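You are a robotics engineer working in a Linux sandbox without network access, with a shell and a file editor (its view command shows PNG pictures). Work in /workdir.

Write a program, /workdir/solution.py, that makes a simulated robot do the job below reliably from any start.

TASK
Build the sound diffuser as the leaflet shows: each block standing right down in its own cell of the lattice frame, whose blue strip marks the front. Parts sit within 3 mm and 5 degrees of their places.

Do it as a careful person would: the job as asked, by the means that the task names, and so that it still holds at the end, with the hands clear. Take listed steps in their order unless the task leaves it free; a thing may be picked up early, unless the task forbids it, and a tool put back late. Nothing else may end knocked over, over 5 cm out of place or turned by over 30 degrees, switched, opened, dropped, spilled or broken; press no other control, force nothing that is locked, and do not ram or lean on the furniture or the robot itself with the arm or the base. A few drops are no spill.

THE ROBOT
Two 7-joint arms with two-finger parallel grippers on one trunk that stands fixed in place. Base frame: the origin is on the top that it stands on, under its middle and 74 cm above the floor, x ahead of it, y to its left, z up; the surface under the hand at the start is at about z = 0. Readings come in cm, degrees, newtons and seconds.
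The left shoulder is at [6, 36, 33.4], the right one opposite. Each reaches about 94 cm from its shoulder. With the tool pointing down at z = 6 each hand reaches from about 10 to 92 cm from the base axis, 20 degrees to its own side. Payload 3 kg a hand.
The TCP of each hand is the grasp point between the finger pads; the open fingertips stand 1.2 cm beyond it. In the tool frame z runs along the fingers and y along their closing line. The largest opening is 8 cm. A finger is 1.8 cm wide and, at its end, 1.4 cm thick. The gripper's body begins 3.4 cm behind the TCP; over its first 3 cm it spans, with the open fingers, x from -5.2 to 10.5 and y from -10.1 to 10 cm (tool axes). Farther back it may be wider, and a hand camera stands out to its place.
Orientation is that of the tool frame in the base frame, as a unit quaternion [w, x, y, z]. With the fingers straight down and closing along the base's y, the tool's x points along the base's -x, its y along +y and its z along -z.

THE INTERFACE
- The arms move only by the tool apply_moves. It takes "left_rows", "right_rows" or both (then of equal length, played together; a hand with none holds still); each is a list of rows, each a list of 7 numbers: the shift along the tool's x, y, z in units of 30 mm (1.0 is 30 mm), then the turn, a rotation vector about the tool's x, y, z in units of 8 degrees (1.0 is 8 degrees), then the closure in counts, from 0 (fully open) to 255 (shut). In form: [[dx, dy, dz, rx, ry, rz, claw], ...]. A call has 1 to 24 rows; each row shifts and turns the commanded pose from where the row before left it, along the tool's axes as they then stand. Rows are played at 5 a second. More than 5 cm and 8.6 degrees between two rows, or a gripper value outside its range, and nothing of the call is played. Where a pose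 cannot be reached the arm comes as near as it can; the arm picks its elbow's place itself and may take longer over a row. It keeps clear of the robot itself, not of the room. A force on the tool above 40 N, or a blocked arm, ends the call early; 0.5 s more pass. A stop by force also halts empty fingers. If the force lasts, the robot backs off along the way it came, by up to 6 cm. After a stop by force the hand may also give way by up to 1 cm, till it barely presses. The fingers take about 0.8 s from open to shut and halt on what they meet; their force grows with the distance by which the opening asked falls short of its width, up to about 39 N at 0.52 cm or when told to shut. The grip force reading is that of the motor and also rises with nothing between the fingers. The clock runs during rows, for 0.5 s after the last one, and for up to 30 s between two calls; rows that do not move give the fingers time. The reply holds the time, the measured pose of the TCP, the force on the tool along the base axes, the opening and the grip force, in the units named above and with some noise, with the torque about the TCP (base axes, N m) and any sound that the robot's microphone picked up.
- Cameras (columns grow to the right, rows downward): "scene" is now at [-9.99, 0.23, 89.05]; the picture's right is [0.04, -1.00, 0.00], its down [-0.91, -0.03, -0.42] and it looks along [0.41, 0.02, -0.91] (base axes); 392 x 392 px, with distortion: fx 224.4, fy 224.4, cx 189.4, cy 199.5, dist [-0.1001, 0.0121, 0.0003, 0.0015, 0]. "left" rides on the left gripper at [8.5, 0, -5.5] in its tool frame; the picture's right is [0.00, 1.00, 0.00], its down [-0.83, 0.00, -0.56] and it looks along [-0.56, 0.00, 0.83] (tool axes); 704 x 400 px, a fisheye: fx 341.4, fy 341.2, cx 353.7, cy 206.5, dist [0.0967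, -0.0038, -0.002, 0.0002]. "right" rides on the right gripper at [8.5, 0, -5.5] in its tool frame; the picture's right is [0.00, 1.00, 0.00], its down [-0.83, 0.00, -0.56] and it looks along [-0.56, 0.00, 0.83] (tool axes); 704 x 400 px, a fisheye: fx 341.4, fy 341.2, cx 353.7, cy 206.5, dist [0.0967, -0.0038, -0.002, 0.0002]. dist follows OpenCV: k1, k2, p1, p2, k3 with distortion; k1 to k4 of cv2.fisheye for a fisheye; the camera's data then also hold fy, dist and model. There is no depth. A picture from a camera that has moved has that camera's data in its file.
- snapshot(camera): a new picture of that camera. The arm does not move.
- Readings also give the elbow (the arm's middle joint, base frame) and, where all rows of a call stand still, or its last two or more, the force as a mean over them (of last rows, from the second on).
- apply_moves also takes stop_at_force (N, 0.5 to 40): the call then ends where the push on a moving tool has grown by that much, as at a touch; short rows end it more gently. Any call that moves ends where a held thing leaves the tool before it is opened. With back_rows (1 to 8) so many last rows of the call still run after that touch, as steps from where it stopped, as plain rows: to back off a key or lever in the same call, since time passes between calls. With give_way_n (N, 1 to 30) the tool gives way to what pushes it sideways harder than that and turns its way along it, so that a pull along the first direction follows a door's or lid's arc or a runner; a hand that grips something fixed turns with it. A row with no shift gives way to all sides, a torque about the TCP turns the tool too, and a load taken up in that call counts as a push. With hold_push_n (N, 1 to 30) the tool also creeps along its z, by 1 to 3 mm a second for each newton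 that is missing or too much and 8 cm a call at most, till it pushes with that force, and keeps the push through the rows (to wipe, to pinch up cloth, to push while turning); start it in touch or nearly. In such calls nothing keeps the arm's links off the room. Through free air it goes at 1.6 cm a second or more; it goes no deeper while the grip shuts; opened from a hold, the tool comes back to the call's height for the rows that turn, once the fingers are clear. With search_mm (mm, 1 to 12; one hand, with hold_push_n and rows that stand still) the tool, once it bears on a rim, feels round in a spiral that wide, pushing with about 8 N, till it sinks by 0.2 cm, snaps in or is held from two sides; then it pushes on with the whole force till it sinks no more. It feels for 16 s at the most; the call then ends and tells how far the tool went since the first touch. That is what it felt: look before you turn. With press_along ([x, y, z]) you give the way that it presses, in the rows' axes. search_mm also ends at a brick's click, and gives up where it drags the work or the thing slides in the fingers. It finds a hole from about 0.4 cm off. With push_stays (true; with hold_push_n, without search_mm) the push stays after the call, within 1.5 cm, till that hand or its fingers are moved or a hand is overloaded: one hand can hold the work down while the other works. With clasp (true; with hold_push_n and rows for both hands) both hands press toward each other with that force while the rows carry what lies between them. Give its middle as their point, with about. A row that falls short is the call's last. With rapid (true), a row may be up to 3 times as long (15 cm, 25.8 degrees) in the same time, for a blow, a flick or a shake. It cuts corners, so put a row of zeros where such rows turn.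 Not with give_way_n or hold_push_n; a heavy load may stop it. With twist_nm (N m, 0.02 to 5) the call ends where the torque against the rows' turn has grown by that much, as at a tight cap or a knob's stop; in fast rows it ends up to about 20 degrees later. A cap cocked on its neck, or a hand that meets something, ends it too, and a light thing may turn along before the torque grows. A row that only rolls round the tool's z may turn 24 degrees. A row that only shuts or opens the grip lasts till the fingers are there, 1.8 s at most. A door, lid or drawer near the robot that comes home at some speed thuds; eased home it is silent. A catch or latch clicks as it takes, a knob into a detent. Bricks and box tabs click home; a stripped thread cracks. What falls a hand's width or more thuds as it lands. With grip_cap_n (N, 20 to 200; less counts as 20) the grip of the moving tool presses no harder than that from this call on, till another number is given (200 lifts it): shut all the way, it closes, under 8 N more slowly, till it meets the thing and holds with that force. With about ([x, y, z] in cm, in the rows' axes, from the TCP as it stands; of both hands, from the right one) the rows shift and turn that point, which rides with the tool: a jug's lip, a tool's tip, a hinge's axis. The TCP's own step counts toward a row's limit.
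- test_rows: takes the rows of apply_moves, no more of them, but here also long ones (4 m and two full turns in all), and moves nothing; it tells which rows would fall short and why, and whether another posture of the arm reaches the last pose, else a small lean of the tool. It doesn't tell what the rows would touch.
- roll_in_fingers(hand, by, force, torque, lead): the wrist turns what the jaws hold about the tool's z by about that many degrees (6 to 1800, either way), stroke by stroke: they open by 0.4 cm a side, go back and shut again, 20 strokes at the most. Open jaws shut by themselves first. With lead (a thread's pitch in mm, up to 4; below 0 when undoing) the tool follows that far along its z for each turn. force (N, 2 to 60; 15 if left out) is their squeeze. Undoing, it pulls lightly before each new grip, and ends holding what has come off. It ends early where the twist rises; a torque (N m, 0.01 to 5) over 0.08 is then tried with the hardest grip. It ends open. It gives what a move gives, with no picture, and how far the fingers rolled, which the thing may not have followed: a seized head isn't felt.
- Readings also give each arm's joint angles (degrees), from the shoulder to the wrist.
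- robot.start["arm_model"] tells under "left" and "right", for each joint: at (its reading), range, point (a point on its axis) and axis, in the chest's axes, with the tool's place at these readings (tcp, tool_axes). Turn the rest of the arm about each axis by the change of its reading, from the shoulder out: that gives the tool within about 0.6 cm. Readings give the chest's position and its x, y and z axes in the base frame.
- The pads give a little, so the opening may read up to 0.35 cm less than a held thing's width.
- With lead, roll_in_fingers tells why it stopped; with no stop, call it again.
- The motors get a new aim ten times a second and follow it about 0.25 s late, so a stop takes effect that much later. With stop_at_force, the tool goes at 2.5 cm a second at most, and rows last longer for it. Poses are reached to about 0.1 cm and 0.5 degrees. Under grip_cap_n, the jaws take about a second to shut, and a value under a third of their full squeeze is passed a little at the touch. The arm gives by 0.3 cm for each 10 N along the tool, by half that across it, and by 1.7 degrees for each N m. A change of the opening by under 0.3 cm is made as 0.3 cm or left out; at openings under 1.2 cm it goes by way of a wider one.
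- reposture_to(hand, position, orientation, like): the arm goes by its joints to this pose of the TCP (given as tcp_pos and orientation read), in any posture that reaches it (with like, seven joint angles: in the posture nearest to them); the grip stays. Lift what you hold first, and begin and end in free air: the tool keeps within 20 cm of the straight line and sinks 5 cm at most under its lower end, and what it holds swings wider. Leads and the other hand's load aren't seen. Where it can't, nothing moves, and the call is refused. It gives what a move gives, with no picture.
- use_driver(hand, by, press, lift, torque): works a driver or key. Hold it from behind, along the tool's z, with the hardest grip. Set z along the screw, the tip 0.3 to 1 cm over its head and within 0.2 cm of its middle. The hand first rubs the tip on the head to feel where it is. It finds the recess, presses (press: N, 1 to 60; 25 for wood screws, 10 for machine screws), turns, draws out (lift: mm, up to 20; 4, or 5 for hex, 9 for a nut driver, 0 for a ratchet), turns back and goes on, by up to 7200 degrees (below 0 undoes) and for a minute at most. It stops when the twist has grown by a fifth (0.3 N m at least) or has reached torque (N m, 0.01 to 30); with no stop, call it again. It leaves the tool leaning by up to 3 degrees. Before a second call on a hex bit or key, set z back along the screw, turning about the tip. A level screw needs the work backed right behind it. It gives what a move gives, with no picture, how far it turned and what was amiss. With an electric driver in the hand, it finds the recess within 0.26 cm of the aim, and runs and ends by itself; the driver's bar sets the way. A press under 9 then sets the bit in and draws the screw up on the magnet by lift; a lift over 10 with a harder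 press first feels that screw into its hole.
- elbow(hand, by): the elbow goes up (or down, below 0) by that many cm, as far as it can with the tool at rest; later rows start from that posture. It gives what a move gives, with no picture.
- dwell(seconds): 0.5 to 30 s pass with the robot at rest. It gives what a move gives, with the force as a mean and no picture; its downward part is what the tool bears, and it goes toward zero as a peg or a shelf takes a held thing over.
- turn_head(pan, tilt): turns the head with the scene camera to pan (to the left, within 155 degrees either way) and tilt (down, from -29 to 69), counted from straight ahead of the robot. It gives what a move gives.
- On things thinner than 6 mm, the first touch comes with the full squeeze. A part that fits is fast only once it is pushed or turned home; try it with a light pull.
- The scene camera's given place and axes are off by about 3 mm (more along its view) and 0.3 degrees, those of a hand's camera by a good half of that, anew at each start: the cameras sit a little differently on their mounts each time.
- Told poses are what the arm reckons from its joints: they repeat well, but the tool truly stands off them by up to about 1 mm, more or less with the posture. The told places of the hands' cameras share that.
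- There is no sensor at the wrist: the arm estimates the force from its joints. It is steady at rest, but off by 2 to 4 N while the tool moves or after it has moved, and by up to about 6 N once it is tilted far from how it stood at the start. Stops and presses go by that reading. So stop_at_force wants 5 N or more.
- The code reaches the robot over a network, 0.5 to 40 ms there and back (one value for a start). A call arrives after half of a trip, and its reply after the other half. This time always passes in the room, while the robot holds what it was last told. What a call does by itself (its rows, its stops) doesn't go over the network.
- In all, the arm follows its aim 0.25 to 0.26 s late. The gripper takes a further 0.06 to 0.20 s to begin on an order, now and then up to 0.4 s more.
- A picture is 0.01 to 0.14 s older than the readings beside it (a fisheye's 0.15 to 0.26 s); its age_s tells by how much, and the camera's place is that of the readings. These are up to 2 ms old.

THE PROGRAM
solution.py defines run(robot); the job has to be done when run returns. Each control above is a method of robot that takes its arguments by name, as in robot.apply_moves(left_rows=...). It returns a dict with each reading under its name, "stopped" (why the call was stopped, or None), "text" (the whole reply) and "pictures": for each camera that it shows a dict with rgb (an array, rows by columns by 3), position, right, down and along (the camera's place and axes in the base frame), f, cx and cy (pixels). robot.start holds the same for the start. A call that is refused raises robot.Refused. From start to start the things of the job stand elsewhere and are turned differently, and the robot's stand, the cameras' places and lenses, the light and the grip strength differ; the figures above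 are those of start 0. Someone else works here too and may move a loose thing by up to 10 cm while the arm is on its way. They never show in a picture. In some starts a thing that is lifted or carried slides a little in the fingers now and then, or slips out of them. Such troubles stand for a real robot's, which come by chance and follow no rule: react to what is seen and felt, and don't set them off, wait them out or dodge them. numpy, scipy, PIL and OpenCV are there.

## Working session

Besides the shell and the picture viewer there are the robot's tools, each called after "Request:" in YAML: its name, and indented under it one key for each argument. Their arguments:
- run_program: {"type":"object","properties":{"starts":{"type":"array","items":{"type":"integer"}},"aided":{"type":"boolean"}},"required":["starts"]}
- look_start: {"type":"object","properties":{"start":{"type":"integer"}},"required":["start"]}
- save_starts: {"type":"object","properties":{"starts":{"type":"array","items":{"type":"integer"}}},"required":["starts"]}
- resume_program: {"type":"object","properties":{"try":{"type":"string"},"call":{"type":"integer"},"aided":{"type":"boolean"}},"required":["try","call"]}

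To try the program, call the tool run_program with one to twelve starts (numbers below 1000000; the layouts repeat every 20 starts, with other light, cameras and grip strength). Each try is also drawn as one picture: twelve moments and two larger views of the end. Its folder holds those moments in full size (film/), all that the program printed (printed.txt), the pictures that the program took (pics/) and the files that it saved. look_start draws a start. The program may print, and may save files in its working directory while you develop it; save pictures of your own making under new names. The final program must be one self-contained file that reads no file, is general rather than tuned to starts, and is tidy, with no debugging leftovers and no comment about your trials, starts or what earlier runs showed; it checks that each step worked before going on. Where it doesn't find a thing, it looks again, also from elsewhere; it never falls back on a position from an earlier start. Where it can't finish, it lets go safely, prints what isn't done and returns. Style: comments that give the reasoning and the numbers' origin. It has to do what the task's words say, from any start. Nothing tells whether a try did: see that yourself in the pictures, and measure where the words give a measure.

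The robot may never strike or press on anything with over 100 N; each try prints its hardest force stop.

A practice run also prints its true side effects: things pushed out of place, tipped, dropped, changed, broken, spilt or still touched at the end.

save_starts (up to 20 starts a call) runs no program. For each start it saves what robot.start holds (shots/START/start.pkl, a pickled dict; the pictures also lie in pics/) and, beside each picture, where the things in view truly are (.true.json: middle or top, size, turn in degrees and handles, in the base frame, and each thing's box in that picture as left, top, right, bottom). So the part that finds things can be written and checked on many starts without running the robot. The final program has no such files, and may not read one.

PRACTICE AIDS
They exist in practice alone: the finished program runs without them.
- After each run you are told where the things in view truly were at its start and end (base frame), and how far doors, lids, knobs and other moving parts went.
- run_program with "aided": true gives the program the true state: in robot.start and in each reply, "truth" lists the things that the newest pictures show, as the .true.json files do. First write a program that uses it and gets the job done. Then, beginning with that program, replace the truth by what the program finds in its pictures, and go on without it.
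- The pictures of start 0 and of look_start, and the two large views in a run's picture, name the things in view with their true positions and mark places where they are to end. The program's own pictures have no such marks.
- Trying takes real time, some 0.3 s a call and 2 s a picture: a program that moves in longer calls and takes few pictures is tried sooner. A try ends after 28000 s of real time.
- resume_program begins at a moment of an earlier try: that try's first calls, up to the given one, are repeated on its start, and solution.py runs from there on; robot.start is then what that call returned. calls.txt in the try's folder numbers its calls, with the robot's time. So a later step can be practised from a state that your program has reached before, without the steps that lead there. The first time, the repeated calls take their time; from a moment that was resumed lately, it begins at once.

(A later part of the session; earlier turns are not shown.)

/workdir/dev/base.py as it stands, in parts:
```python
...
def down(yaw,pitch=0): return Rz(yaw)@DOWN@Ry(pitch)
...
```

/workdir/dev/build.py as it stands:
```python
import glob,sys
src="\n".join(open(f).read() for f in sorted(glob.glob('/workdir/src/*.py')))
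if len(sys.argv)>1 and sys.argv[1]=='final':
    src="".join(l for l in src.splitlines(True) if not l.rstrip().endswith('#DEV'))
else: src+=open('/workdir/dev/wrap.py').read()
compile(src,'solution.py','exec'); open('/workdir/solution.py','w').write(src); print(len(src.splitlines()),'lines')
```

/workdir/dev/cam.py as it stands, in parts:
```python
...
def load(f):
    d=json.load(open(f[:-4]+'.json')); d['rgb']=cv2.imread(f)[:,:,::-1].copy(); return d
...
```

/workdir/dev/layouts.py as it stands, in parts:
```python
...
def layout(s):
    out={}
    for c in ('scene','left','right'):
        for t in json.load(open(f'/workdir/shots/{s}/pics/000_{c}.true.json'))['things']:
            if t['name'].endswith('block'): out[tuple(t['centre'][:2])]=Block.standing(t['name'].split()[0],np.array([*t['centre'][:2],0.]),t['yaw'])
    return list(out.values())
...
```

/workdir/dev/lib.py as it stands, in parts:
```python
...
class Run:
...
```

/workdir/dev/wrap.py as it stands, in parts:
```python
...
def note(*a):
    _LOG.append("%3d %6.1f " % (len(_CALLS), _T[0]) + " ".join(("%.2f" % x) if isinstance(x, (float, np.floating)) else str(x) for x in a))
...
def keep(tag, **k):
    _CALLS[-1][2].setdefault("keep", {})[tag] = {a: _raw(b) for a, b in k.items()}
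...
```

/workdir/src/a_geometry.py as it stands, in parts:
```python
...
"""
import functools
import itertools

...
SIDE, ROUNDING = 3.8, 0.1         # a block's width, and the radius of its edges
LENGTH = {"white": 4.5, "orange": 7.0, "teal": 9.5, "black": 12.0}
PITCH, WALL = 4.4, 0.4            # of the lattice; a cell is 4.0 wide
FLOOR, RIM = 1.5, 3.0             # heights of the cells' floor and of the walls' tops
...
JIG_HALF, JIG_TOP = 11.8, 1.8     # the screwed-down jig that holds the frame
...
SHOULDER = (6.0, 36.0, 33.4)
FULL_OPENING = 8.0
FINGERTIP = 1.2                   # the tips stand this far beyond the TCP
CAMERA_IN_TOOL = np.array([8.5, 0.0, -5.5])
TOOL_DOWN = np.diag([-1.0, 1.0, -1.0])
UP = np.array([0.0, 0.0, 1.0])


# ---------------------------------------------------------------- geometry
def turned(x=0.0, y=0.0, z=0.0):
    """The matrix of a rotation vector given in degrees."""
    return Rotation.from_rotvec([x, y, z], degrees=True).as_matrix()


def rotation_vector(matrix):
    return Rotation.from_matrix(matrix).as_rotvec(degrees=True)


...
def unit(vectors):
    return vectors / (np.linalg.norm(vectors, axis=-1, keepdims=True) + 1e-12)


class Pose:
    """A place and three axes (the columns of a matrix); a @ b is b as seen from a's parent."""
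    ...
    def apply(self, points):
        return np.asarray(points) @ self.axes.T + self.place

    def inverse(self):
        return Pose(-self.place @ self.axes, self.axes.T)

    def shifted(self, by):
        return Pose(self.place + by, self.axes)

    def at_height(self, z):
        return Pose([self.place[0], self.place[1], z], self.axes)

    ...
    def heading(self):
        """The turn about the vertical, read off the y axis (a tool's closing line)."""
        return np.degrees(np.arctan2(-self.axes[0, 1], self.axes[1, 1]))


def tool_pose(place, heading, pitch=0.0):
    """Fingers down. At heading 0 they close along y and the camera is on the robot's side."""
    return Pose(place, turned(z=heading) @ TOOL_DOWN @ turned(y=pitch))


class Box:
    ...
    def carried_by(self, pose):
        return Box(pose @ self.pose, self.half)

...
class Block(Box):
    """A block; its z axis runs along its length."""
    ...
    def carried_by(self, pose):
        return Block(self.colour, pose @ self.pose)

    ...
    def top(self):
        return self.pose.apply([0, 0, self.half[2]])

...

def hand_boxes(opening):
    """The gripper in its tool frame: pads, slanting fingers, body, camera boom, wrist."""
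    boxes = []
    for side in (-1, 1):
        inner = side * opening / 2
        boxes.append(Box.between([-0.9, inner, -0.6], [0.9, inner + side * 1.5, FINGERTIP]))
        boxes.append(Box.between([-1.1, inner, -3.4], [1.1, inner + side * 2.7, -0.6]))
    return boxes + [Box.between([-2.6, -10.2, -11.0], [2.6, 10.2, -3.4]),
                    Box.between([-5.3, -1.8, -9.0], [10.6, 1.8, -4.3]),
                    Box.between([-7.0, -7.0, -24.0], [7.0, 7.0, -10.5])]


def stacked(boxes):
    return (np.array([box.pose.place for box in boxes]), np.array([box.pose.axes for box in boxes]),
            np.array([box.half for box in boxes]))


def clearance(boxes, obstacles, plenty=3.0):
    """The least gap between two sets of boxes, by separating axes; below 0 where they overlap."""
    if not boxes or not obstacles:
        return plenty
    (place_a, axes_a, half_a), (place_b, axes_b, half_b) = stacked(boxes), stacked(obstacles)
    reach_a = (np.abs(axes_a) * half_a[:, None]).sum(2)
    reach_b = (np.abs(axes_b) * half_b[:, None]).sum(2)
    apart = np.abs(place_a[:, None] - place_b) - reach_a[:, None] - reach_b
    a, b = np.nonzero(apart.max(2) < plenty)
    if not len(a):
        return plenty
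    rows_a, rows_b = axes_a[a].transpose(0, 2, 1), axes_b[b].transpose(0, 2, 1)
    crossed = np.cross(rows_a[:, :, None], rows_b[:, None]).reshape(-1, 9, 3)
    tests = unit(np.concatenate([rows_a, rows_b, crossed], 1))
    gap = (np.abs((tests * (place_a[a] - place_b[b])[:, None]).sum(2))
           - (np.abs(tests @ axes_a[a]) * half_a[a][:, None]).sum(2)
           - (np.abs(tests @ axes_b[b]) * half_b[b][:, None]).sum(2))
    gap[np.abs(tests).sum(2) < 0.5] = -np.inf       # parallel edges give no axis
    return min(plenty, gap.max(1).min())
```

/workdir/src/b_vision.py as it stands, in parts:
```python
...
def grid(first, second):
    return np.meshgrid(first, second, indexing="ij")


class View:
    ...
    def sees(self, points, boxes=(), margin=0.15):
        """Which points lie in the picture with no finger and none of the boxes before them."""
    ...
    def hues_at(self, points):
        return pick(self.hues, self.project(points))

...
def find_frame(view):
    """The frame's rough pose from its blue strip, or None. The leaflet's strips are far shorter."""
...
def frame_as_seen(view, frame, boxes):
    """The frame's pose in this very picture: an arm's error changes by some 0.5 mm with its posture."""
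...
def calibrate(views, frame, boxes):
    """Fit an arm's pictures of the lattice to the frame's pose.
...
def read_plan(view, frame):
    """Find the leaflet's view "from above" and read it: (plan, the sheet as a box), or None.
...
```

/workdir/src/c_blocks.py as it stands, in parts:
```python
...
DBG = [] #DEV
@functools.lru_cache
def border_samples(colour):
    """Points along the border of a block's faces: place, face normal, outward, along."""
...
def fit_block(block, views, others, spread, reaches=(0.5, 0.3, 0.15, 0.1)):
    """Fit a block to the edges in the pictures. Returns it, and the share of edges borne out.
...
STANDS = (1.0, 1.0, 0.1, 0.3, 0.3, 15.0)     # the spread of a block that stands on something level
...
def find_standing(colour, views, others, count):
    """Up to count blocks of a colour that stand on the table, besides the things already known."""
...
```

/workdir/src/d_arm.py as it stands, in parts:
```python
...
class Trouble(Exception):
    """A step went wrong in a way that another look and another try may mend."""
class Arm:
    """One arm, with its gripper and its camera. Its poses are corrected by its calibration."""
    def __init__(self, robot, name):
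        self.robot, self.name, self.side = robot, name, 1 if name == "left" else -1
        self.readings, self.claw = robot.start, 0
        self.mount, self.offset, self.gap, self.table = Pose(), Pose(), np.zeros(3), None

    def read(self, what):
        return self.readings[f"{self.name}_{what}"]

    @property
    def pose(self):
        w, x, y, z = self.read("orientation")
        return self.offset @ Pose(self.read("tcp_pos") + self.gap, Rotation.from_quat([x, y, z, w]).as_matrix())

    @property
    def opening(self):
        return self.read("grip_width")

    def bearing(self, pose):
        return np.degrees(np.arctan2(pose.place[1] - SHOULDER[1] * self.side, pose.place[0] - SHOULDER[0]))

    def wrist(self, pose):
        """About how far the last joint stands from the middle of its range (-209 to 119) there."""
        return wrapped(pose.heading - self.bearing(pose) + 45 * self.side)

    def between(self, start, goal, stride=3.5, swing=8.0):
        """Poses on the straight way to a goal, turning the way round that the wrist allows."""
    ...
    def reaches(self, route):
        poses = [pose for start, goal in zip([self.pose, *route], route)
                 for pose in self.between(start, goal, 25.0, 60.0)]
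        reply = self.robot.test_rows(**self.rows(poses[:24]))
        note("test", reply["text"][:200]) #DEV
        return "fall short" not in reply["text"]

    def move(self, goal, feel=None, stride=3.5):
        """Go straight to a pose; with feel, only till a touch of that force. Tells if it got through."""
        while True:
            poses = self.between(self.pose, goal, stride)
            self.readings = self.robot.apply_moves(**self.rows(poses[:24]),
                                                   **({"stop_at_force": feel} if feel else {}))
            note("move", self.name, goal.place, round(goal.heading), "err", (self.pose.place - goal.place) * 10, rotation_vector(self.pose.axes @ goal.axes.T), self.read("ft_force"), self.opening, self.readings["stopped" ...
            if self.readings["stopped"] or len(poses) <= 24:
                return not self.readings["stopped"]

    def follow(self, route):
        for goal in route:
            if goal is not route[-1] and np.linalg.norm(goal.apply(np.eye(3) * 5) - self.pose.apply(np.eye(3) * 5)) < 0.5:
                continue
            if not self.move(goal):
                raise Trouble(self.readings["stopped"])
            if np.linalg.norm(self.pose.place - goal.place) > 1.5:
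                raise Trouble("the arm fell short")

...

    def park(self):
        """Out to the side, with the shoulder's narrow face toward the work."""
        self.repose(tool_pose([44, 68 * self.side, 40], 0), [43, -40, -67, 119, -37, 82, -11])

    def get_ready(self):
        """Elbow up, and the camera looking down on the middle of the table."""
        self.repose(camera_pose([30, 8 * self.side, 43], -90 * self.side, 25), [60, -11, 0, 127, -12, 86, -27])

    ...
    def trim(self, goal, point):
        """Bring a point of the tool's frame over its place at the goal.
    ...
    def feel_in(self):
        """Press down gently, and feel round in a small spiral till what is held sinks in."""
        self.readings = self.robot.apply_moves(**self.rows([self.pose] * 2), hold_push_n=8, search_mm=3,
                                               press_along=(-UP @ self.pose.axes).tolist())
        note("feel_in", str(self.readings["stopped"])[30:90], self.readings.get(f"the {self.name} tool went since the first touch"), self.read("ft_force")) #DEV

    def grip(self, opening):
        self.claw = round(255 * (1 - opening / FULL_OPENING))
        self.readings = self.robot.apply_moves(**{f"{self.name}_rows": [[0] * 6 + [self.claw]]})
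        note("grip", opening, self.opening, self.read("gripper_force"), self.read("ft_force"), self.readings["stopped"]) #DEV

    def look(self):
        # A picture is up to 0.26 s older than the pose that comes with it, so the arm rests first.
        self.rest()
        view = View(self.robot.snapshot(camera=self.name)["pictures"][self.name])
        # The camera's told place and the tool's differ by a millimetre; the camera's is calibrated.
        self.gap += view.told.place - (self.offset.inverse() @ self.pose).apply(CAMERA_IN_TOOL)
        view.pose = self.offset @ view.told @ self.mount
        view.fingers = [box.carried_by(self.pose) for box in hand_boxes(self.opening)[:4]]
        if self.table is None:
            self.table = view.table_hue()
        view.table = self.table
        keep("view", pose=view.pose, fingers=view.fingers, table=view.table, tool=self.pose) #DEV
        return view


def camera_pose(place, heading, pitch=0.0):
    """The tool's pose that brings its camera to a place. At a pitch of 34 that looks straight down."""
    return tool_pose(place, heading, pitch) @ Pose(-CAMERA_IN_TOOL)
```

View /tmp/m.png

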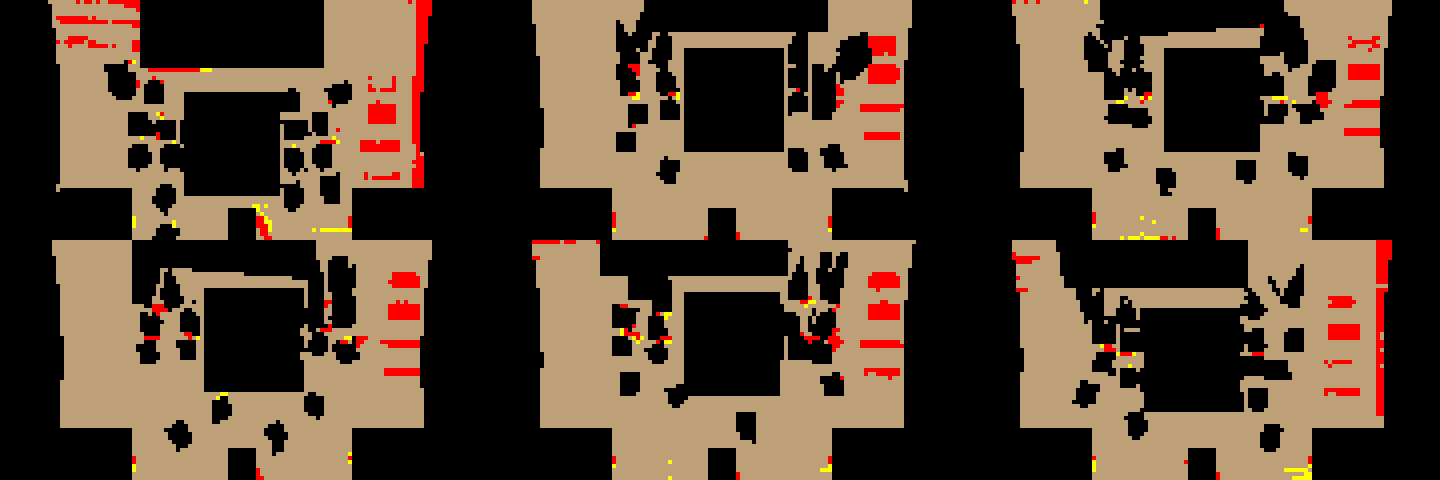

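```bash
cd /workdir && cp -r src src_v1 && python3 - <<'E'
import re
p='/workdir/src/a_geometry.py'; s=open(p).read()
old=s[s.index('def clearance('):]
new='''def gaps(boxes, obstacles, plenty):
    """Each obstacle's least gap to some boxes (up to plenty), by separating axes; below 0 is overlap."""
    least = np.full(len(obstacles), plenty, float)
    if not obstacles:
        return least
    (place_a, axes_a, half_a), (place_b, axes_b, half_b) = stacked(boxes), stacked(obstacles)
    reach_a = (np.abs(axes_a) * half_a[:, None]).sum(2)
    reach_b = (np.abs(axes_b) * half_b[:, None]).sum(2)
    apart = np.abs(place_a[:, None] - place_b) - reach_a[:, None] - reach_b
    a, b = np.nonzero(apart.max(2) < plenty)
    if len(a):
        rows_a, rows_b = axes_a[a].transpose(0, 2, 1), axes_b[b].transpose(0, 2, 1)
        crossed = np.cross(rows_a[:, :, None], rows_b[:, None]).reshape(-1, 9, 3)
        tests = unit(np.concatenate([rows_a, rows_b, crossed], 1))
        gap = (np.abs((tests * (place_a[a] - place_b[b])[:, None]).sum(2))
               - (np.abs(tests @ axes_a[a]) * half_a[a][:, None]).sum(2)
               - (np.abs(tests @ axes_b[b]) * half_b[b][:, None]).sum(2))
        gap[np.abs(tests).sum(2) < 0.5] = -np.inf       # parallel edges give no axis
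        np.minimum.at(least, b, gap.max(1))
    return least


def clearance(boxes, obstacles, plenty=3.0):
    return gaps(boxes, obstacles, plenty).min(initial=plenty)
'''
s=s.replace(old,new)
s=s.replace('''        return np.degrees(np.arctan2(-self.axes[0, 1], self.axes[1, 1]))
''','''        return np.degrees(np.arctan2(-self.axes[0, 1], self.axes[1, 1]))

    @property
    def tilt(self):
        """How far the z axis (a tool's fingers) is from pointing straight down."""
        return np.degrees(np.arccos(np.clip(-self.axes[2, 2], -1, 1)))
''')
s=s.replace('''    @property
    def lean(self):
        return np.degrees(np.arccos(min(1.0, abs(self.pose.axes[2, 2]))))
''','''    @property
    def lean(self):
        return min(self.pose.tilt, 180 - self.pose.tilt)


# The eight turns that leave a block looking as it did.
LIKE_TURNS = [Pose(axes=turned(x=flip) @ turned(z=heading)) for flip in (0, 180) for heading in HEADINGS]
''')
s=s.replace('''UP = np.array([0.0, 0.0, 1.0])
''','''UP = np.array([0.0, 0.0, 1.0])
HEADINGS = (0, 90, 180, 270)
''')
s=s.replace('''def hand_boxes(opening):''','''@functools.lru_cache
def hand_boxes(opening):''')
s=s.replace('''def stacked(boxes):''','''def carried(boxes, pose):
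    return [box.carried_by(pose) for box in boxes]


def stacked(boxes):''')
open(p,'w').write(s)

p='/workdir/src/d_arm.py'; s=open(p).read()
s=s.replace('''    def bearing(self, pose):''','''    @property
    def holds_block(self):
        """The pads give a little, so a held block reads up to 0.35 under its width."""
        return self.claw == SHUT and SIDE - 0.45 < self.opening < SIDE + 0.15

    def bearing(self, pose):''')
s=s.replace('''            if self.readings["stopped"] or len(poses) <= 24:
''','''            if self.claw == SHUT and self.opening < SIDE - 1:
                raise Trouble("the block slipped out of the fingers")
            if self.readings["stopped"] or len(poses) <= 24:
''')
s=s.replace('''    def follow(self, route):
        for goal in route:
            if goal is not route[-1] and np.linalg.norm(goal.apply(np.eye(3) * 5) - self.pose.apply(np.eye(3) * 5)) < 0.5:
                continue
            if not self.move(goal):
''','''    def follow(self, route, feel=None):
        for goal in route:
            if goal is not route[-1] and np.linalg.norm(goal.apply(np.eye(3) * 5) - self.pose.apply(np.eye(3) * 5)) < 0.5:
                continue
            if not self.move(goal, feel):
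''')
s=s.replace('''    def park(self):''','''    def draw_back(self):
        """From the start's pose over the leaflets' tops (27 cm), away from the wall, and only then up."""
        clear = self.pose.at_height(max(self.pose.place[2], 30))
        back = clear.shifted([min(0, 50 - clear.place[0]), 0, 0])
        self.follow([clear, back], feel=12)
        self.follow([back.at_height(36)])

    def park(self):''')
s=s.replace("self.claw = round(255 * (1","self.claw = round(SHUT * (1")
s=s.replace("[box.carried_by(self.pose) for box in hand_boxes(self.opening)[:4]]","carried(hand_boxes(self.opening)[:4], self.pose)")
open(p,'w').write(s)
p='/workdir/src/a_geometry.py'; s=open(p).read()
s=s.replace("FULL_OPENING = 8.0\n","FULL_OPENING, SHUT = 8.0, 255     # in cm, and in the gripper's counts\n")
s=s.replace("import functools\n","import collections\nimport functools\n")
open(p,'w').write(s)
E
cat > src/e_job.py <<'E'

# ---------------------------------------------------------------- the job

TABLE = Box.between([-100, -100, -5], [100, 100, 0])
LEAST_ROOM = 0.25                 # the hand's box model and the fitted poses are good to about this
LET_GO = 4.8                      # the opening that frees a block without touching its neighbours

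# hold is the tool's pose in the block's axes. A grasp either leads straight to a cell, or to a spot aside.
Grasp = collections.namedtuple("Grasp", "merit arm block hold opening to_cell in_way")


class GiveUp(Exception):
    """The job cannot be finished."""


def holds_on(block):
    """The ways to have a block between the fingers: (name of its axes, TCP, pitch, opening, merit)."""
    half = block.half[2]
    for turn in LIKE_TURNS:
        upward = (block.pose @ turn).axes[2]
        if block.lean < 25:
            # At 0.6 under the top the whole pad lies on the block; less keeps the hand higher.
            ways = [((0, 0, half - 0.6), 5.4, 0.6), ((0, 0, half - 0.6), 4.7, 0.4),
                    ((0, 0, half - 0.2), 4.7, 0.0)] if upward[2] > 0 else []
        else:
            side = float(np.sign(upward[0]))
            ways = [((side, 0, along), opening, merit) for along in (half - 1.0, 0.0)
                    for opening, merit in ((5.8, 0.6), (4.9, 0.2))]
        for (point, opening, merit), pitch in itertools.product(ways, range(-120, 121, 12)):
            yield turn, point, pitch, opening, merit


def backed_off(pose, distance):
    """As steeply up as the fingers can go without moving sideways against what is between them."""
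    closing = pose.axes[:, 1]
    return pose.shifted(unit(UP - closing * closing[2]) * distance)


class Job:
    def __init__(self, robot):
        self.robot = robot
        self.arms = [Arm(robot, "left"), Arm(robot, "right")]
        self.arm = self.arms[1]           # the one at work
        self.frame = self.plan = None
        # The camera mast's round foot, its bracket and its pole, the arms' feet, and the wall's foam.
        self.fixed = [Box.between([-5, -4.5, 0], [4.5, 4.5, 5]), Box.between([-6, -2.7, 0], [8.1, 2.7, 10.3]),
                      Box.between([-10, -2.5, 0], [4, 2.5, 80]),
                      *(Box(Pose([3, SHOULDER[1] * side, 15]), [10, 8, 15]) for side in (1, -1)),
                      Box.between([65, -100, 0], [80, 100, 100])]
        self.loose, self.placed, self.spots = [], {}, []
        self.held = None                  # the block in the fingers, in the tool's frame

    def obstacles(self, but=None):
        return [box for box in [*self.fixed, *self.loose, *self.placed.values()] if box is not but]

    def free_cells(self, colour):
        return [cell for cell in self.plan if self.plan[cell] == colour and cell not in self.placed]

    def missing(self, colour):
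        return len(self.free_cells(colour)) - sum(block.colour == colour for block in self.loose)

    def seated(self, cell, frame=None):
        """The block that belongs in a cell, where it belongs."""
        colour = self.plan[cell]
        middle = [(1.5 - cell[0]) * PITCH, (1.5 - cell[1]) * PITCH, FLOOR + LENGTH[colour] / 2]
        return Block(colour, (frame or self.frame) @ Pose(middle))

    # ------------------------------------------------------------ getting about

    def route(self, goal):
        """Up, across and down: the lowest way on which the hand and its load keep 1.5 cm clear."""
        start, obstacles = self.arm.pose, [TABLE, *self.obstacles()]
        shape = hand_boxes(SIDE) + [self.held] if self.held else hand_boxes(FULL_OPENING)
        for height in np.arange(max(start.place[2], goal.place[2]), 46, 1.5):
            first, last = start.at_height(height), goal.at_height(height)
            corners = [Pose([a.place[0], b.place[1], height], c.axes)
                       for a, b in ((start, goal), (goal, start)) for c in (start, goal)]
            corners += [Pose([30, 0, height], c.axes) for c in (start, goal)]
            for way in [[first, last]] + [[first, corner, last] for corner in corners]:
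                # Beside something tall, the ends themselves may have less room than that.
                poses = (pose for a, b in zip(way, way[1:]) for pose in self.arm.between(a, b, 2.0))
                if all(clearance(carried(shape, pose), obstacles, 1.5) >= 1.5 for pose in poses):
                    return [*way, goal]
        return None

    def way_to(self, goal, *then):
        """A clear route to a pose, if the arm can go along it and on through some more poses."""
        way = self.route(goal)
        return way if way and self.arm.reaches([*way, *then]) else None

    def take_turn(self, arm):
        """Only one arm is over the table at a time."""
        if arm is not self.arm:
            self.arm.park()
            self.arm = arm
        arm.get_ready()

    def looks_from(self, goals):
        """Pictures from those of some poses that the arm can get to."""
        for goal in goals:
            way = self.way_to(goal)
            if way:
                self.arm.follow(way)
                yield self.arm.look()

    # ------------------------------------------------------------ getting to know the scene

    def overlook(self, arm):
        self.take_turn(arm)
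        return [arm.look(), *self.looks_from([camera_pose([30, 26 * arm.side, 43], -90 * arm.side, 25)])]

    def prepare(self):
        for arm in self.arms:
            arm.draw_back()
        surveys = []
        for arm in self.arms:
            side = arm.side
            views = self.overlook(arm)
            if self.frame is None:
                self.frame = find_frame(views[0])
                self.fixed += [Box(self.frame @ Pose(UP * RIM / 2), [2 * PITCH + WALL / 2] * 2 + [RIM / 2]),
                               Box(self.frame @ Pose(UP * JIG_TOP / 2), [JIG_HALF, JIG_HALF, JIG_TOP / 2])]
            near = self.looks_from(self.frame @ camera_pose([x, y * side, 22], heading * side)
                                   for x, y, heading in ((11, 0, -180), (0, 12, -90), (-11, 0, 0), (-6, -9, 30)))
            near = list(near); note("near views", len(near)) #DEV
            arm.mount, arm.offset, share = calibrate([views[0], *near], self.frame, [])
            note("calib", arm.mount.place, rotation_vector(arm.mount.axes), arm.offset.apply(self.frame.place) - self.frame.place, rotation_vector(arm.offset.axes), share) #DEV
            for view in views:
                view.pose = arm.offset @ view.told @ arm.mount
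            surveys += views
        self.plan, sheet = read_plan(next(self.looks_from([self.frame @ camera_pose([3, -12, 30], 0)])), self.frame)
        self.fixed.append(sheet)
        self.take_stock(surveys)
        self.spots = bare_spots(surveys, self.obstacles())

    def take_stock(self, views):
        self.loose = []
        for colour in ("teal", "orange", "black", "white"):
            if self.missing(colour):
                self.loose += find_standing(colour, views, self.obstacles(), self.missing(colour))
        note("loose", [(b.colour[0], b.pose.place[:2].round(1).tolist(), np.round(b.q, 2).tolist()) for b in self.loose]) #DEV

    def survey(self):
        self.take_stock([view for arm in sorted(self.arms, key=lambda arm: arm is not self.arm)
                         for view in self.overlook(arm)])

    # ------------------------------------------------------------ choosing

    def room(self, boxes, but=None):
        """The loose blocks that are in the way of some boxes, and the room (up to 1 cm) without those."""
        obstacles = [TABLE, *self.obstacles(but)]
        gap = gaps(boxes, obstacles, 1.0)
        in_way = {box for box, room in zip(obstacles, gap) if room < LEAST_ROOM and box in self.loose}
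        return in_way, min(room for box, room in zip(obstacles, gap) if box not in in_way)

    def settings(self, arm, held, but=None):
        """The ways to seat a held block in a free cell, the best first: (merit, cell, pose, in_way)."""
        ways = []
        for cell, turn in itertools.product(self.free_cells(held.colour), LIKE_TURNS):
            seated = self.seated(cell)
            pose = seated.pose @ turn @ held.pose.inverse()
            # Tilted further, the camera no longer sees both the block's top and a side.
            if pose.tilt < 28 and arm.strain(pose.at_height(12)) < 1.5:
                in_way, room = self.room(carried(hand_boxes(LET_GO), pose), but)
                in_way |= {block for block in self.loose if block is not but and clearance([seated], [block]) < 0}
                if room > LEAST_ROOM:
                    ways.append((room - arm.strain(pose.at_height(12)) - 2 * len(in_way), cell, pose, in_way))
        return sorted(ways, key=lambda way: -way[0])

    def grasps(self, block, to_seat):
        """All grasps of a block that nothing hinders but other loose blocks. Each extra carry costs 2."""
        settings = functools.cache(lambda arm, point, pitch: self.settings(
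            arm, Block(block.colour, tool_pose(point, 0, pitch).inverse()), block) if to_seat else [])
        for turn, point, pitch, opening, merit in holds_on(block):
            grip = tool_pose(point, 0, pitch)
            hold = turn @ grip
            pose, hand = block.pose @ hold, hand_boxes(opening)
            if pose.tilt > 62 or clearance(carried(hand[4:], pose), [block]) < LEAST_ROOM:
                continue
            in_way, room = self.room(carried(hand, pose) + carried(hand, backed_off(pose, 3.5)), block)
            if room < LEAST_ROOM:
                continue
            stands_up = abs(pitch) <= 60 and clearance(carried(hand, grip.shifted(UP * block.half[2])), [TABLE]) > 0.5
            merit += room - 2 * len(in_way) - max(pose.tilt, abs(pitch) * stands_up) / 30
            for arm in self.arms:
                strain = arm.strain(pose.shifted(UP * 4))
                if strain > 2.5:
                    continue
                for seating, _, _, hindering in settings(arm, point, pitch)[:1]:
                    yield Grasp(merit - strain + min(seating - 0.6, 0), arm, block, hold, opening, True,
                                in_way | hindering)
                yield Grasp(merit - strain - (2.5 if stands_up else 5), arm, block, hold, opening, False, in_way)

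    def choose(self, blocks, to_seat, waiting=()):
        """The best grasp of one of some blocks, or of what stands in its way; with the route to it."""
        grasps = [grasp for block in blocks for grasp in self.grasps(block, to_seat)
                  if not grasp.in_way & set(waiting)]
        # Among grasps of about the same merit, the arm at work comes first.
        grasps.sort(key=lambda grasp: (-(grasp.merit // 0.6), grasp.arm is not self.arm, -grasp.merit))
        out_of_reach, stuck = set(), set()
        for grasp in grasps:
            pose = grasp.block.pose @ grasp.hold
            key = grasp.arm, grasp.block, *pose.axes.round(2).flat
            if key in out_of_reach or grasp.in_way & stuck:
                continue
            self.take_turn(grasp.arm)
            near = backed_off(pose, 3.5)
            hover = near.at_height(max(16.0, near.place[2] + 4))
            way = self.way_to(hover, near, pose, hover)
            if not way:
                out_of_reach.add(key)
                continue
            note("choose", grasp.arm.name, grasp.block.colour, grasp.block.pose.place, round(pose.heading), "tilt", pose.tilt, "hold", grasp.hold.place, grasp.opening, "merit", grasp.merit, "to_cell", grasp.to_cell, "in_way", len(grasp.in_way), "failed", len(out_of_reach)) #DEV
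            if not grasp.in_way:
                return grasp, way
            choice = len(waiting) < 3 and self.choose(grasp.in_way, False, (*waiting, grasp.block))
            if choice:
                return choice
            stuck |= grasp.in_way
        return None

    # ------------------------------------------------------------ taking

    def sight(self, block):
        """Look at a loose block, and bring its pose up to date. Tells whether it was seen there."""
        view, others = self.arm.look(), self.obstacles(but=block)
        fitted, share = fit_block(block, [view], others, STANDS)
        note("sight", (fitted.pose.place - block.pose.place) * 10, rotation_vector(block.pose.axes.T @ fitted.pose.axes), round(share, 2)) #DEV
        keep("sight", block=block, others=others) #DEV
        if share > 0.5:
            block.pose = fitted.pose
        return share > 0.5

    def take(self, grasp, way):
        arm, block = self.arm, grasp.block
        arm.grip(FULL_OPENING)
        arm.follow(way)
        self.sight(block)
        arm.grip(grasp.opening)
        arm.follow([backed_off(block.pose @ grasp.hold, 2.8)], feel=9)
        if not self.sight(block):
            raise Trouble("the block is not where it was")
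        arm.follow([backed_off(block.pose @ grasp.hold, 2.3), block.pose @ grasp.hold], feel=8)
        arm.grip(0)
        if not arm.holds_block:
            raise Trouble("the fingers did not close on the block")
        self.loose.remove(block)
        self.held = block.carried_by(arm.pose.inverse())

    def measure(self):
        """Look at the block in the fingers, and bring its pose there up to date."""
        view, block = self.arm.look(), self.held.carried_by(self.arm.pose)
        keep("measure", block=block, others=self.obstacles(), frame=self.frame) #DEV
        block, share = fit_block(block, [view], self.obstacles(), (0.3, 0.3, 0.3, 2, 2, 1))
        new = block.carried_by(self.arm.pose.inverse()); note("measure", "held", new.pose.place, "chg", (new.pose.place - self.held.pose.place) * 10, rotation_vector(new.pose.axes @ self.held.pose.axes.T), round(share, 2)) #DEV
        self.held = block.carried_by(self.arm.pose.inverse())
        return view

    def aligned(self, target):
        """The tool's pose that brings the held block to a pose, by the least turn."""
        return min((target @ turn @ self.held.pose.inverse() for turn in LIKE_TURNS),
                   key=lambda pose: np.linalg.norm(pose.axes - self.arm.pose.axes))

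    def let_go(self):
        self.arm.grip(LET_GO)
        self.held = None
        self.arm.follow([backed_off(self.arm.pose, 4.5)])

    # ------------------------------------------------------------ setting aside

    def restings(self):
        """The ways to set the held block down on the table, the best first: (merit, block, tool's pose)."""
        arm, colour, obstacles, ways = self.arm, self.held.colour, self.obstacles(), []
        space = [clearance([Box(Pose(spot + UP), [1, 1, 1])], obstacles, 11.0) / 4 for spot in self.spots]
        for index in np.argsort(space)[::-1][:30]:
            for heading, (rest, height, merit) in itertools.product(range(0, 180, 30), (
                    (np.eye(3), LENGTH[colour] / 2, 5), (turned(y=90), SIDE / 2, 0))):
                block = Block(colour, Pose(self.spots[index] + UP * height, turned(z=heading) @ rest))
                for pose in (block.pose @ turn @ self.held.pose.inverse() for turn in LIKE_TURNS):
                    if pose.tilt < 65 and abs(pose.axes[2, 1]) < 0.5:
                        ways.append((merit + space[index] - 2 * arm.strain(pose), block, pose))
        for merit, block, pose in sorted(ways, key=lambda way: -way[0]):
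            hand = carried(hand_boxes(LET_GO), pose)
            if clearance(hand + [block], obstacles) > 1.0 and clearance(hand, [TABLE]) > LEAST_ROOM:
                yield merit, block, pose

    def set_aside(self):
        """Set the held block down where there is room, upright if the grip allows it."""
        arm = self.arm
        for merit, block, pose in itertools.islice(self.restings(), 0, 300, 3):
            way = self.way_to(pose.shifted(UP * 2), pose)
            if way:
                break
        else:
            raise Trouble("no spot to set the block down")
        note("aside", block.pose.place, block.lean, round(pose.heading), pose.tilt, merit) #DEV
        arm.follow(way)
        self.measure()
        pose = self.aligned(block.pose)
        arm.follow([pose.shifted(UP * 0.8)], feel=8)
        arm.move(pose.shifted(-UP * 0.8), feel=7, stride=0.3)
        note("down", self.held.carried_by(arm.pose).pose.place - block.pose.place) #DEV
        self.loose.append(block)
        self.let_go()

    # ------------------------------------------------------------ setting in

    def carry_to_cell(self):
        for _, cell, goal, in_way in self.settings(self.arm, self.held):
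            around = [block.top[2] for other, block in self.placed.items()
                      if max(abs(other[0] - cell[0]), abs(other[1] - cell[1])) == 1]
            way = not in_way and self.way_to(goal.shifted(UP * (max([RIM, *around]) + 1.6 - FLOOR)), goal)
            if way:
                note("carry", cell, round(goal.heading), "height", way[0].place[2], len(way), "merit", _) #DEV
                self.arm.follow(way)
                return cell
        return None

    def set_in(self, cell):
        arm, hover = self.arm, self.arm.pose.place[2]
        for _ in range(4):
            view = self.measure()
            frame = frame_as_seen(view, self.frame, [self.held.carried_by(arm.pose), *self.loose, *self.placed.values()])
            goal = self.aligned(self.seated(cell, frame).pose)
            lower_end = min((self.held.top, self.held.foot), key=lambda end: goal.apply(end)[2])
            arm.move(goal.at_height(arm.pose.place[2]))
            arm.trim(goal, lower_end)
            arm.move(arm.pose.at_height(goal.place[2] + RIM + 0.4 - FLOOR), feel=8)
            arm.trim(goal, lower_end)
            arm.move(arm.pose.at_height(goal.place[2] - 1.3), feel=7, stride=0.3)
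            note("foot", arm.pose.apply(lower_end), (arm.pose.apply(lower_end) - self.seated(cell).foot) * 10) #DEV
            if arm.pose.apply(lower_end)[2] > FLOOR + 0.5:
                arm.feel_in()
                note("foot", arm.pose.apply(lower_end), (arm.pose.apply(lower_end) - self.seated(cell).foot) * 10) #DEV
            if arm.pose.apply(lower_end)[2] < RIM - 0.8:
                break
            arm.follow([arm.pose.at_height(hover)])
        else:
            raise Trouble("the block does not go into its cell")
        self.let_go()
        seated, view = self.seated(cell), arm.look()
        keep("placed", block=seated, others=self.obstacles(), frame=self.frame) #DEV
        block, share = fit_block(seated, [view], self.obstacles(), (0.2, 0.2, 0.5, 1, 1, 3))
        note("placed", (block.top - seated.top) * 10, block.lean, share) #DEV
        self.placed[cell] = seated

    def recover(self):
        if self.held and self.arm.holds_block:
            self.set_aside()
        elif self.arm.claw == SHUT:
            self.let_go()
        self.survey()

    def build(self):
        troubles = 0
        for colour in LENGTH:
            while self.free_cells(colour):
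                try:
                    choice = self.choose([block for block in self.loose if block.colour == colour], True)
                    if not choice:
                        raise GiveUp(f"no {colour} block can be taken")
                    self.take(*choice)
                    cell = choice[0].to_cell and self.carry_to_cell()
                    if cell:
                        self.set_in(cell)
                    else:
                        self.set_aside()
                except Trouble as trouble:
                    note("TROUBLE", trouble) #DEV
                    troubles += 1
                    if troubles > 5:
                        raise GiveUp(str(trouble))
                    self.recover()


def run(robot):
    job = Job(robot)
    try:
        job.prepare()
        job.build()
    except GiveUp as reason:
        print("Not done:", reason)
    job.arm.park()
E
cat >> src/c_blocks.py <<'E'


def bare_spots(views, known):
    """Places on the table, in easy reach, with nothing unknown within 7 cm: there it has its own hue."""
    x, y = grid(np.arange(5.0, 57), np.arange(-48.0, 49))
    points = np.stack([x, y, 0 * x], -1)
    seen = np.array([view.sees(points, known, 1.5) for view in views])
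    hues = np.array([view.hues_at(points) - view.table for view in views])
    odd = (seen & (np.abs(hues[..., 1] - hues[..., 0]) > 0.17)).sum(0) > seen.sum(0) / 2
    bare = cv2.distanceTransform(np.pad(~odd, 1).astype(np.uint8), cv2.DIST_L2, 3)[1:-1, 1:-1] > 7
    easy = np.hypot(x - SHOULDER[0], np.abs(y) - SHOULDER[1]) > 30
    return points[bare & easy & (x % 3 == 0) & (y % 3 == 0)]
E
sed -i '/^HEADINGS = (0, 90, 180, 270)$/{x;s/^/x/;x}' src/e_job.py; python3 dev/build.py
cat > dev/plan.py <<'E'
# offline planner test with everything "in reach" if strain < 1.3
exec(open('/workdir/dev/layouts.py').read().split("if __name__")[0])
import sys
class Rb: start=pickle.load(open('/workdir/shots/0/start.pkl','rb'))
R=Run('015_start0'); 
for s in map(int,sys.argv[1:]):
    j=Job(Rb); j.loose=layout(s); j.frame=Pose([35 if s else 25,2.5,0]); j.plan={(r,c):dict(T='teal',W='white',B='black',O='orange')[k] for r,row in enumerate('TWBO BOTW WBOT OTWB'.split()) for c,k in enumerate(row)}
    t=time.time(); G=[g for b in j.loose if b.colour=='white' for g in j.grasps(b,True)]; print(s,len(G),time.time()-t)
    for b in j.loose:
        if b.colour=='white':
            for g in sorted([g for g in G if g.block is b],key=lambda g:-g.merit)[:4]: p=b.pose@g.hold; print('  ',b.pose.place[:2],g.arm.name,round(p.heading),round(p.tilt),g.opening,g.to_cell,len(g.in_way),round(g.merit,2))
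E
python3 dev/plan.py 0
```

```text
1191 lines
0 376 0.9551553726196289
   [ 2.2 18.7] right 59 12 5.4 True 0 1.15
   [ 2.2 18.7] right 59 12 4.7 True 0 0.95
   [ 2.2 18.7] right 59 12 4.7 True 0 0.55
   [ 2.2 18.7] right -121 12 5.4 True 0 0.33
   [12.1 18.9] right 58 12 5.4 True 0 0.83
   [12.1 18.9] right 58 24 5.4 True 0 0.77
   [12.1 18.9] right -122 12 5.4 True 0 0.69
   [12.1 18.9] right -122 24 5.4 True 0 0.63
   [ 12.6 -13. ] left -164 0 5.4 True 0 1.54
   [ 12.6 -13. ] left -164 0 4.7 True 0 1.34
   [ 12.6 -13. ] left -164 12 5.4 True 0 1.14
   [ 12.6 -13. ] left 16 0 5.4 True 0 1.04
   [ 14.8 -21.9] left -87 12 5.4 True 1 -0.8
   [ 14.8 -21.9] left -87 12 4.7 True 1 -1.0
   [ 14.8 -21.9] left -87 12 4.7 True 1 -1.4
   [ 14.8 -21.9] left 93 12 5.4 True 1 -1.95
```

Request:
run_program:
  starts: [0,5,16,4]
  aided: true

```text
start 0: the program ran to its end; ended at 344 s after 237 calls; force stops 0; side effects: df orange1 is still touched; picture: runs/017_start0/film.png
truly, at the start (base frame, cm): white block middle [2.2, 18.7, 2.3], turned -121.0 degrees; white block middle [12.1, 18.9, 2.3], turned -122.0 degrees; white block middle [12.6, -13.0, 2.3], turned -74.0 degrees; white block middle [14.8, -21.9, 2.3], turned -87.0 degrees; orange block middle [22.0, 25.2, 3.5], turned -84.0 degrees; orange block middle [21.8, 17.6, 3.5], turned -87.0 degrees; orange block middle [21.3, -12.9, 3.5], turned -83.0 degrees; orange block middle [22.5, -20.4, 3.5], turned -94.0 degrees; teal block middle [29.7, 25.2, 4.8], turned -82.0 degrees; teal block middle [28.3, 18.5, 4.8], turned -83.0 degrees; teal block middle [28.3, -12.6, 4.8], turned -85.0 degrees; teal block middle [30.0, -19.5, 4.8], turned -89.0 degrees; black block middle [38.1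, 28.9, 6.0], turned -78.0 degrees; black block middle [37.2, 21.5, 6.0], turned -89.0 degrees; black block middle [35.3, -12.1, 6.0], turned -87.0 degrees; black block middle [36.9, -24.1, 6.0], turned -67.0 degrees
truly, at the end (base frame, cm): white block middle [2.2, 18.7, 2.3], turned -121.0 degrees; white block middle [22.8, 9.1, 3.8], turned -90.0 degrees; white block middle [31.5, 4.8, 3.8], turned 0.0 degrees; white block middle [27.2, -4.0, 3.8], turned -90.0 degrees; orange block middle [22.0, 25.2, 3.5], turned -84.0 degrees; orange block middle [21.8, 17.5, 3.5], turned -87.0 degrees; orange block middle [21.3, -12.9, 3.5], turned -83.0 degrees; teal block middle [29.7, 25.2, 4.8], turned -82.0 degrees; teal block middle [28.3, 18.5, 4.8], turned -83.0 degrees; teal block middle [28.3, -12.6, 4.8], turned -85.0 degrees; teal block middle [30.0, -19.5, 4.8], turned -89.0 degrees; black block middle [38.1, 28.9, 6.0], turned -78.0 degrees; black block middle [37.2, 21.5, 6.0], turned -89.0 degrees; black block middle [35.3, -12.1, 6.0], turned -87.0 degrees; black block middle [36.9, -24.1, 6.0], turned -67.0 degrees; lattice frame middle [24.4, 2.6, 1.8], turned -90.0 degrees
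 the block down

During handling of the above exception, another exception occurred:

Traceback (most recent call last):
  File "solution.py", line 1186, in run
    try: _run(_Rec(robot))
         ~~~~^^^^^^^^^^^^^
  File "solution.py", line 1147, in run
    job.build()
    ~~~~~~~~~^^
  File "solution.py", line 1140, in build
    self.recover()
    ~~~~~~~~~~~~^^
  File "solution.py", line 1116, in recover
    self.set_aside()
    ~~~~~~~~~~~~~~^^
  File "solution.py", line 1062, in set_aside
    raise Trouble("no spot to set the block down")
<run_path>.Trouble: no spot to set the block down

cpu 17 robot 343 calls 237 troubles 1

start 5: the program ran to its end; ended at 867 s after 647 calls; force stops 0; side effects: none; picture: runs/017_start5/film.png
truly, at the start (base frame, cm): white block middle [25.1, 23.1, 2.3], turned -95.0 degrees; white block middle [22.0, 11.2, 2.3], turned -68.0 degrees; white block middle [15.4, -6.1, 2.3], turned -99.0 degrees; white block middle [24.9, -27.5, 2.3], turned -78.0 degrees; orange block middle [33.8, 24.6, 3.5], turned -94.0 degrees; orange block middle [32.2, 16.1, 3.5], turned -69.0 degrees; orange block middle [33.0, -19.1, 3.5], turned -89.0 degrees; orange block middle [32.1, -24.9, 3.5], turned -99.0 degrees; teal block middle [40.8, 24.5, 4.8], turned -95.0 degrees; teal block middle [38.6, 16.4, 4.8], turned -85.0 degrees; teal block middle [38.7, -17.0, 4.8], turned -12.0 degrees; teal block middle [38.4, -25.2, 4.8], turned -108.0 degrees; black block middle [48.0, 20.8, 6.0], turned -80.0 degrees; black block middle [45.5, 14.8, 6.0], turned -92.0 degrees; black block middle [47.7, -19.1, 6.0], turned -91.0 degrees; black block middle [47.6, -27.2, 6.0], turned -101.0 degrees
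truly, at the end (base frame, cm): white block middle [41.6, -0.3, 3.8], turned 180.0 degrees; white block middle [28.4, -4.7, 3.8], turned -180.0 degrees; white block middle [32.8, 4.1, 3.8], turned 179.0 degrees; white block middle [37.2, -9.1, 3.8], turned -180.0 degrees; orange block middle [28.4, 4.1, 5.0], turned -90.0 degrees; orange block middle [32.8, -4.8, 5.0], turned -90.0 degrees; orange block middle [37.3, -0.3, 5.0], turned -90.0 degrees; orange block middle [41.6, -9.1, 5.0], turned -180.0 degrees; teal block middle [37.3, -4.7, 6.3], turned -180.0 degrees; teal block middle [32.8, -9.1, 6.3], turned -180.0 degrees; teal block middle [28.4, -0.3, 6.3], turned 90.0 degrees; teal block middle [41.6, 4.1, 6.3], turned 180.0 degrees; black block middle [28.4, -9.1, 7.5], turned -180.0 degrees; black block middle [32.9, -0.3, 7.5], turned -180.0 degrees; black block middle [41.6, -4.7, 7.5], turned -179.0 degrees; black block middle [37.2, 4.1, 7.5], turned -180.0 degrees
cpu 38 robot 867 calls 647 troubles 1

start 16: the program ran to its end; ended at 240 s after 173 calls; force stops 0; side effects: df white1 is still touched; picture: runs/017_start16/film.png
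truly, at the start (base frame, cm): white block middle [18.8, 25.4, 2.3], turned -107.0 degrees; white block middle [12.8, 5.5, 2.3], turned -54.0 degrees; white block middle [8.2, -5.3, 2.3], turned -86.0 degrees; white block middle [21.4, -18.7, 2.3], turned -92.0 degrees; orange block middle [26.4, 25.1, 3.5], turned -80.0 degrees; orange block middle [26.5, 18.9, 3.5], turned -100.0 degrees; orange block middle [27.2, -13.1, 3.5], turned -88.0 degrees; orange block middle [27.4, -24.1, 3.5], turned -105.0 degrees; teal block middle [34.2, 24.3, 4.8], turned -70.0 degrees; teal block middle [33.7, 18.2, 4.8], turned -94.0 degrees; teal block middle [34.1, -13.3, 4.8], turned -89.0 degrees; teal block middle [34.0, -24.2, 4.8], turned -73.0 degrees; black block middle [42.9, 27.9, 6.0], turned -120.0 degrees; black block middle [40.7, 20.8, 6.0], turned -83.0 degrees; black block middle [41.8, -13.3, 6.0], turned -86.0 degrees; black block middle [41.5, -23.2, 6.0], turned -70.0 degrees
truly, at the end (base frame, cm): white block middle [18.8, 25.4, 2.3], turned -107.0 degrees; white block middle [47.8, 39.5, 2.8], turned 29.0 degrees; white block middle [8.2, -5.3, 2.3], turned -86.0 degrees; white block middle [27.7, 9.1, 3.8], turned 0.0 degrees; orange block middle [26.4, 25.1, 3.5], turned -80.0 degrees; orange block middle [26.5, 18.9, 3.5], turned -100.0 degrees; orange block middle [27.2, -13.1, 3.5], turned -88.0 degrees; orange block middle [27.4, -24.1, 3.5], turned -105.0 degrees; teal block middle [34.2, 24.3, 4.8], turned -70.0 degrees; teal block middle [33.7, 18.2, 4.8], turned -94.0 degrees; teal block middle [34.1, -13.3, 4.8], turned -89.0 degrees; teal block middle [34.0, -24.2, 4.8], turned -73.0 degrees; black block middle [42.9, 27.9, 6.0],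 turned -120.0 degrees; black block middle [40.7, 20.8, 6.0], turned -83.0 degrees; black block middle [41.8, -13.3, 6.0], turned -86.0 degrees; black block middle [41.5, -23.2, 6.0], turned -70.0 degrees
uild()
    ~~~~~~~~~^^
  File "solution.py", line 1140, in build
    self.recover()
    ~~~~~~~~~~~~^^
  File "solution.py", line 1116, in recover
    self.set_aside()
    ~~~~~~~~~~~~~~^^
  File "solution.py", line 1067, in set_aside
    arm.follow([pose.shifted(UP * 0.8)], feel=8)
    ~~~~~~~~~~^^^^^^^^^^^^^^^^^^^^^^^^^^^^^^^^^^
  File "solution.py", line 684, in follow
    raise Trouble(self.readings["stopped"])
<run_path>.Trouble: stopped in row 1 (left hand): the force on the tool changed by as much as was asked; the commanded pose now lies on the row's line, as far along as the tool got

cpu 15 robot 239 calls 173 troubles 1

start 4: the program ran to its end; ended at 486 s after 334 calls; force stops 0; side effects: none; picture: runs/017_start4/film.png
truly, at the start (base frame, cm): white block middle [21.3, 26.2, 2.3], turned -49.0 degrees; white block middle [20.3, 19.4, 2.3], turned -86.0 degrees; white block middle [18.5, -8.8, 2.3], turned -82.0 degrees; white block middle [25.8, -19.6, 2.3], turned -65.0 degrees; orange block middle [32.4, 24.8, 3.5], turned -83.0 degrees; orange block middle [31.6, 18.3, 3.5], turned -81.0 degrees; orange block middle [32.2, -13.1, 3.5], turned -88.0 degrees; orange block middle [32.3, -25.2, 3.5], turned 175.0 degrees; teal block middle [45.6, 25.2, 4.8], turned -99.0 degrees; teal block middle [38.3, 22.7, 4.8], turned -91.0 degrees; teal block middle [37.8, -13.6, 4.8], turned -93.0 degrees; teal block middle [38.7, -24.8, 4.8], turned -87.0 degrees; black block middle [41.6, 31.6, 6.0], turned -87.0 degrees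; black block middle [45.3, 17.6, 6.0], turned -92.0 degrees; black block middle [46.6, -12.5, 6.0], turned -99.0 degrees; black block middle [46.3, -21.2, 6.0], turned -54.0 degrees
truly, at the end (base frame, cm): white block middle [37.2, -4.2, 3.8], turned 90.0 degrees; white block middle [28.3, 0.3, 3.8], turned -90.0 degrees; white block middle [32.8, 9.0, 3.8], turned 0.0 degrees; white block middle [41.6, 4.7, 3.8], turned 0.0 degrees; orange block middle [32.7, 20.1, 1.9], turned 103.0 degrees; orange block middle [32.8, 0.3, 5.0], turned 0.0 degrees; orange block middle [28.4, 9.1, 5.0], turned 91.0 degrees; orange block middle [37.2, 4.6, 5.0], turned 180.0 degrees; teal block middle [45.6, 25.2, 4.8], turned -99.0 degrees; teal block middle [38.3, 22.7, 4.8], turned -91.0 degrees; teal block middle [37.8, -13.6, 4.8], turned -93.0 degrees; teal block middle [38.7, -24.8, 4.8], turned -87.0 degrees; black block middle [41.6, 31.6, 6.0], turned -87.0 degrees; black block middle [45.3, 17.6, 6.0], turned -92.0 degrees; black block middle [46.6, -12.5, 6.0], turned -99.0 degrees; black block middle [46.3, -21.2, 6.0], turned -54.0 degrees
Not done: no orange block can be taken
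cpu 28 robot 486 calls 334 troubles 1
```

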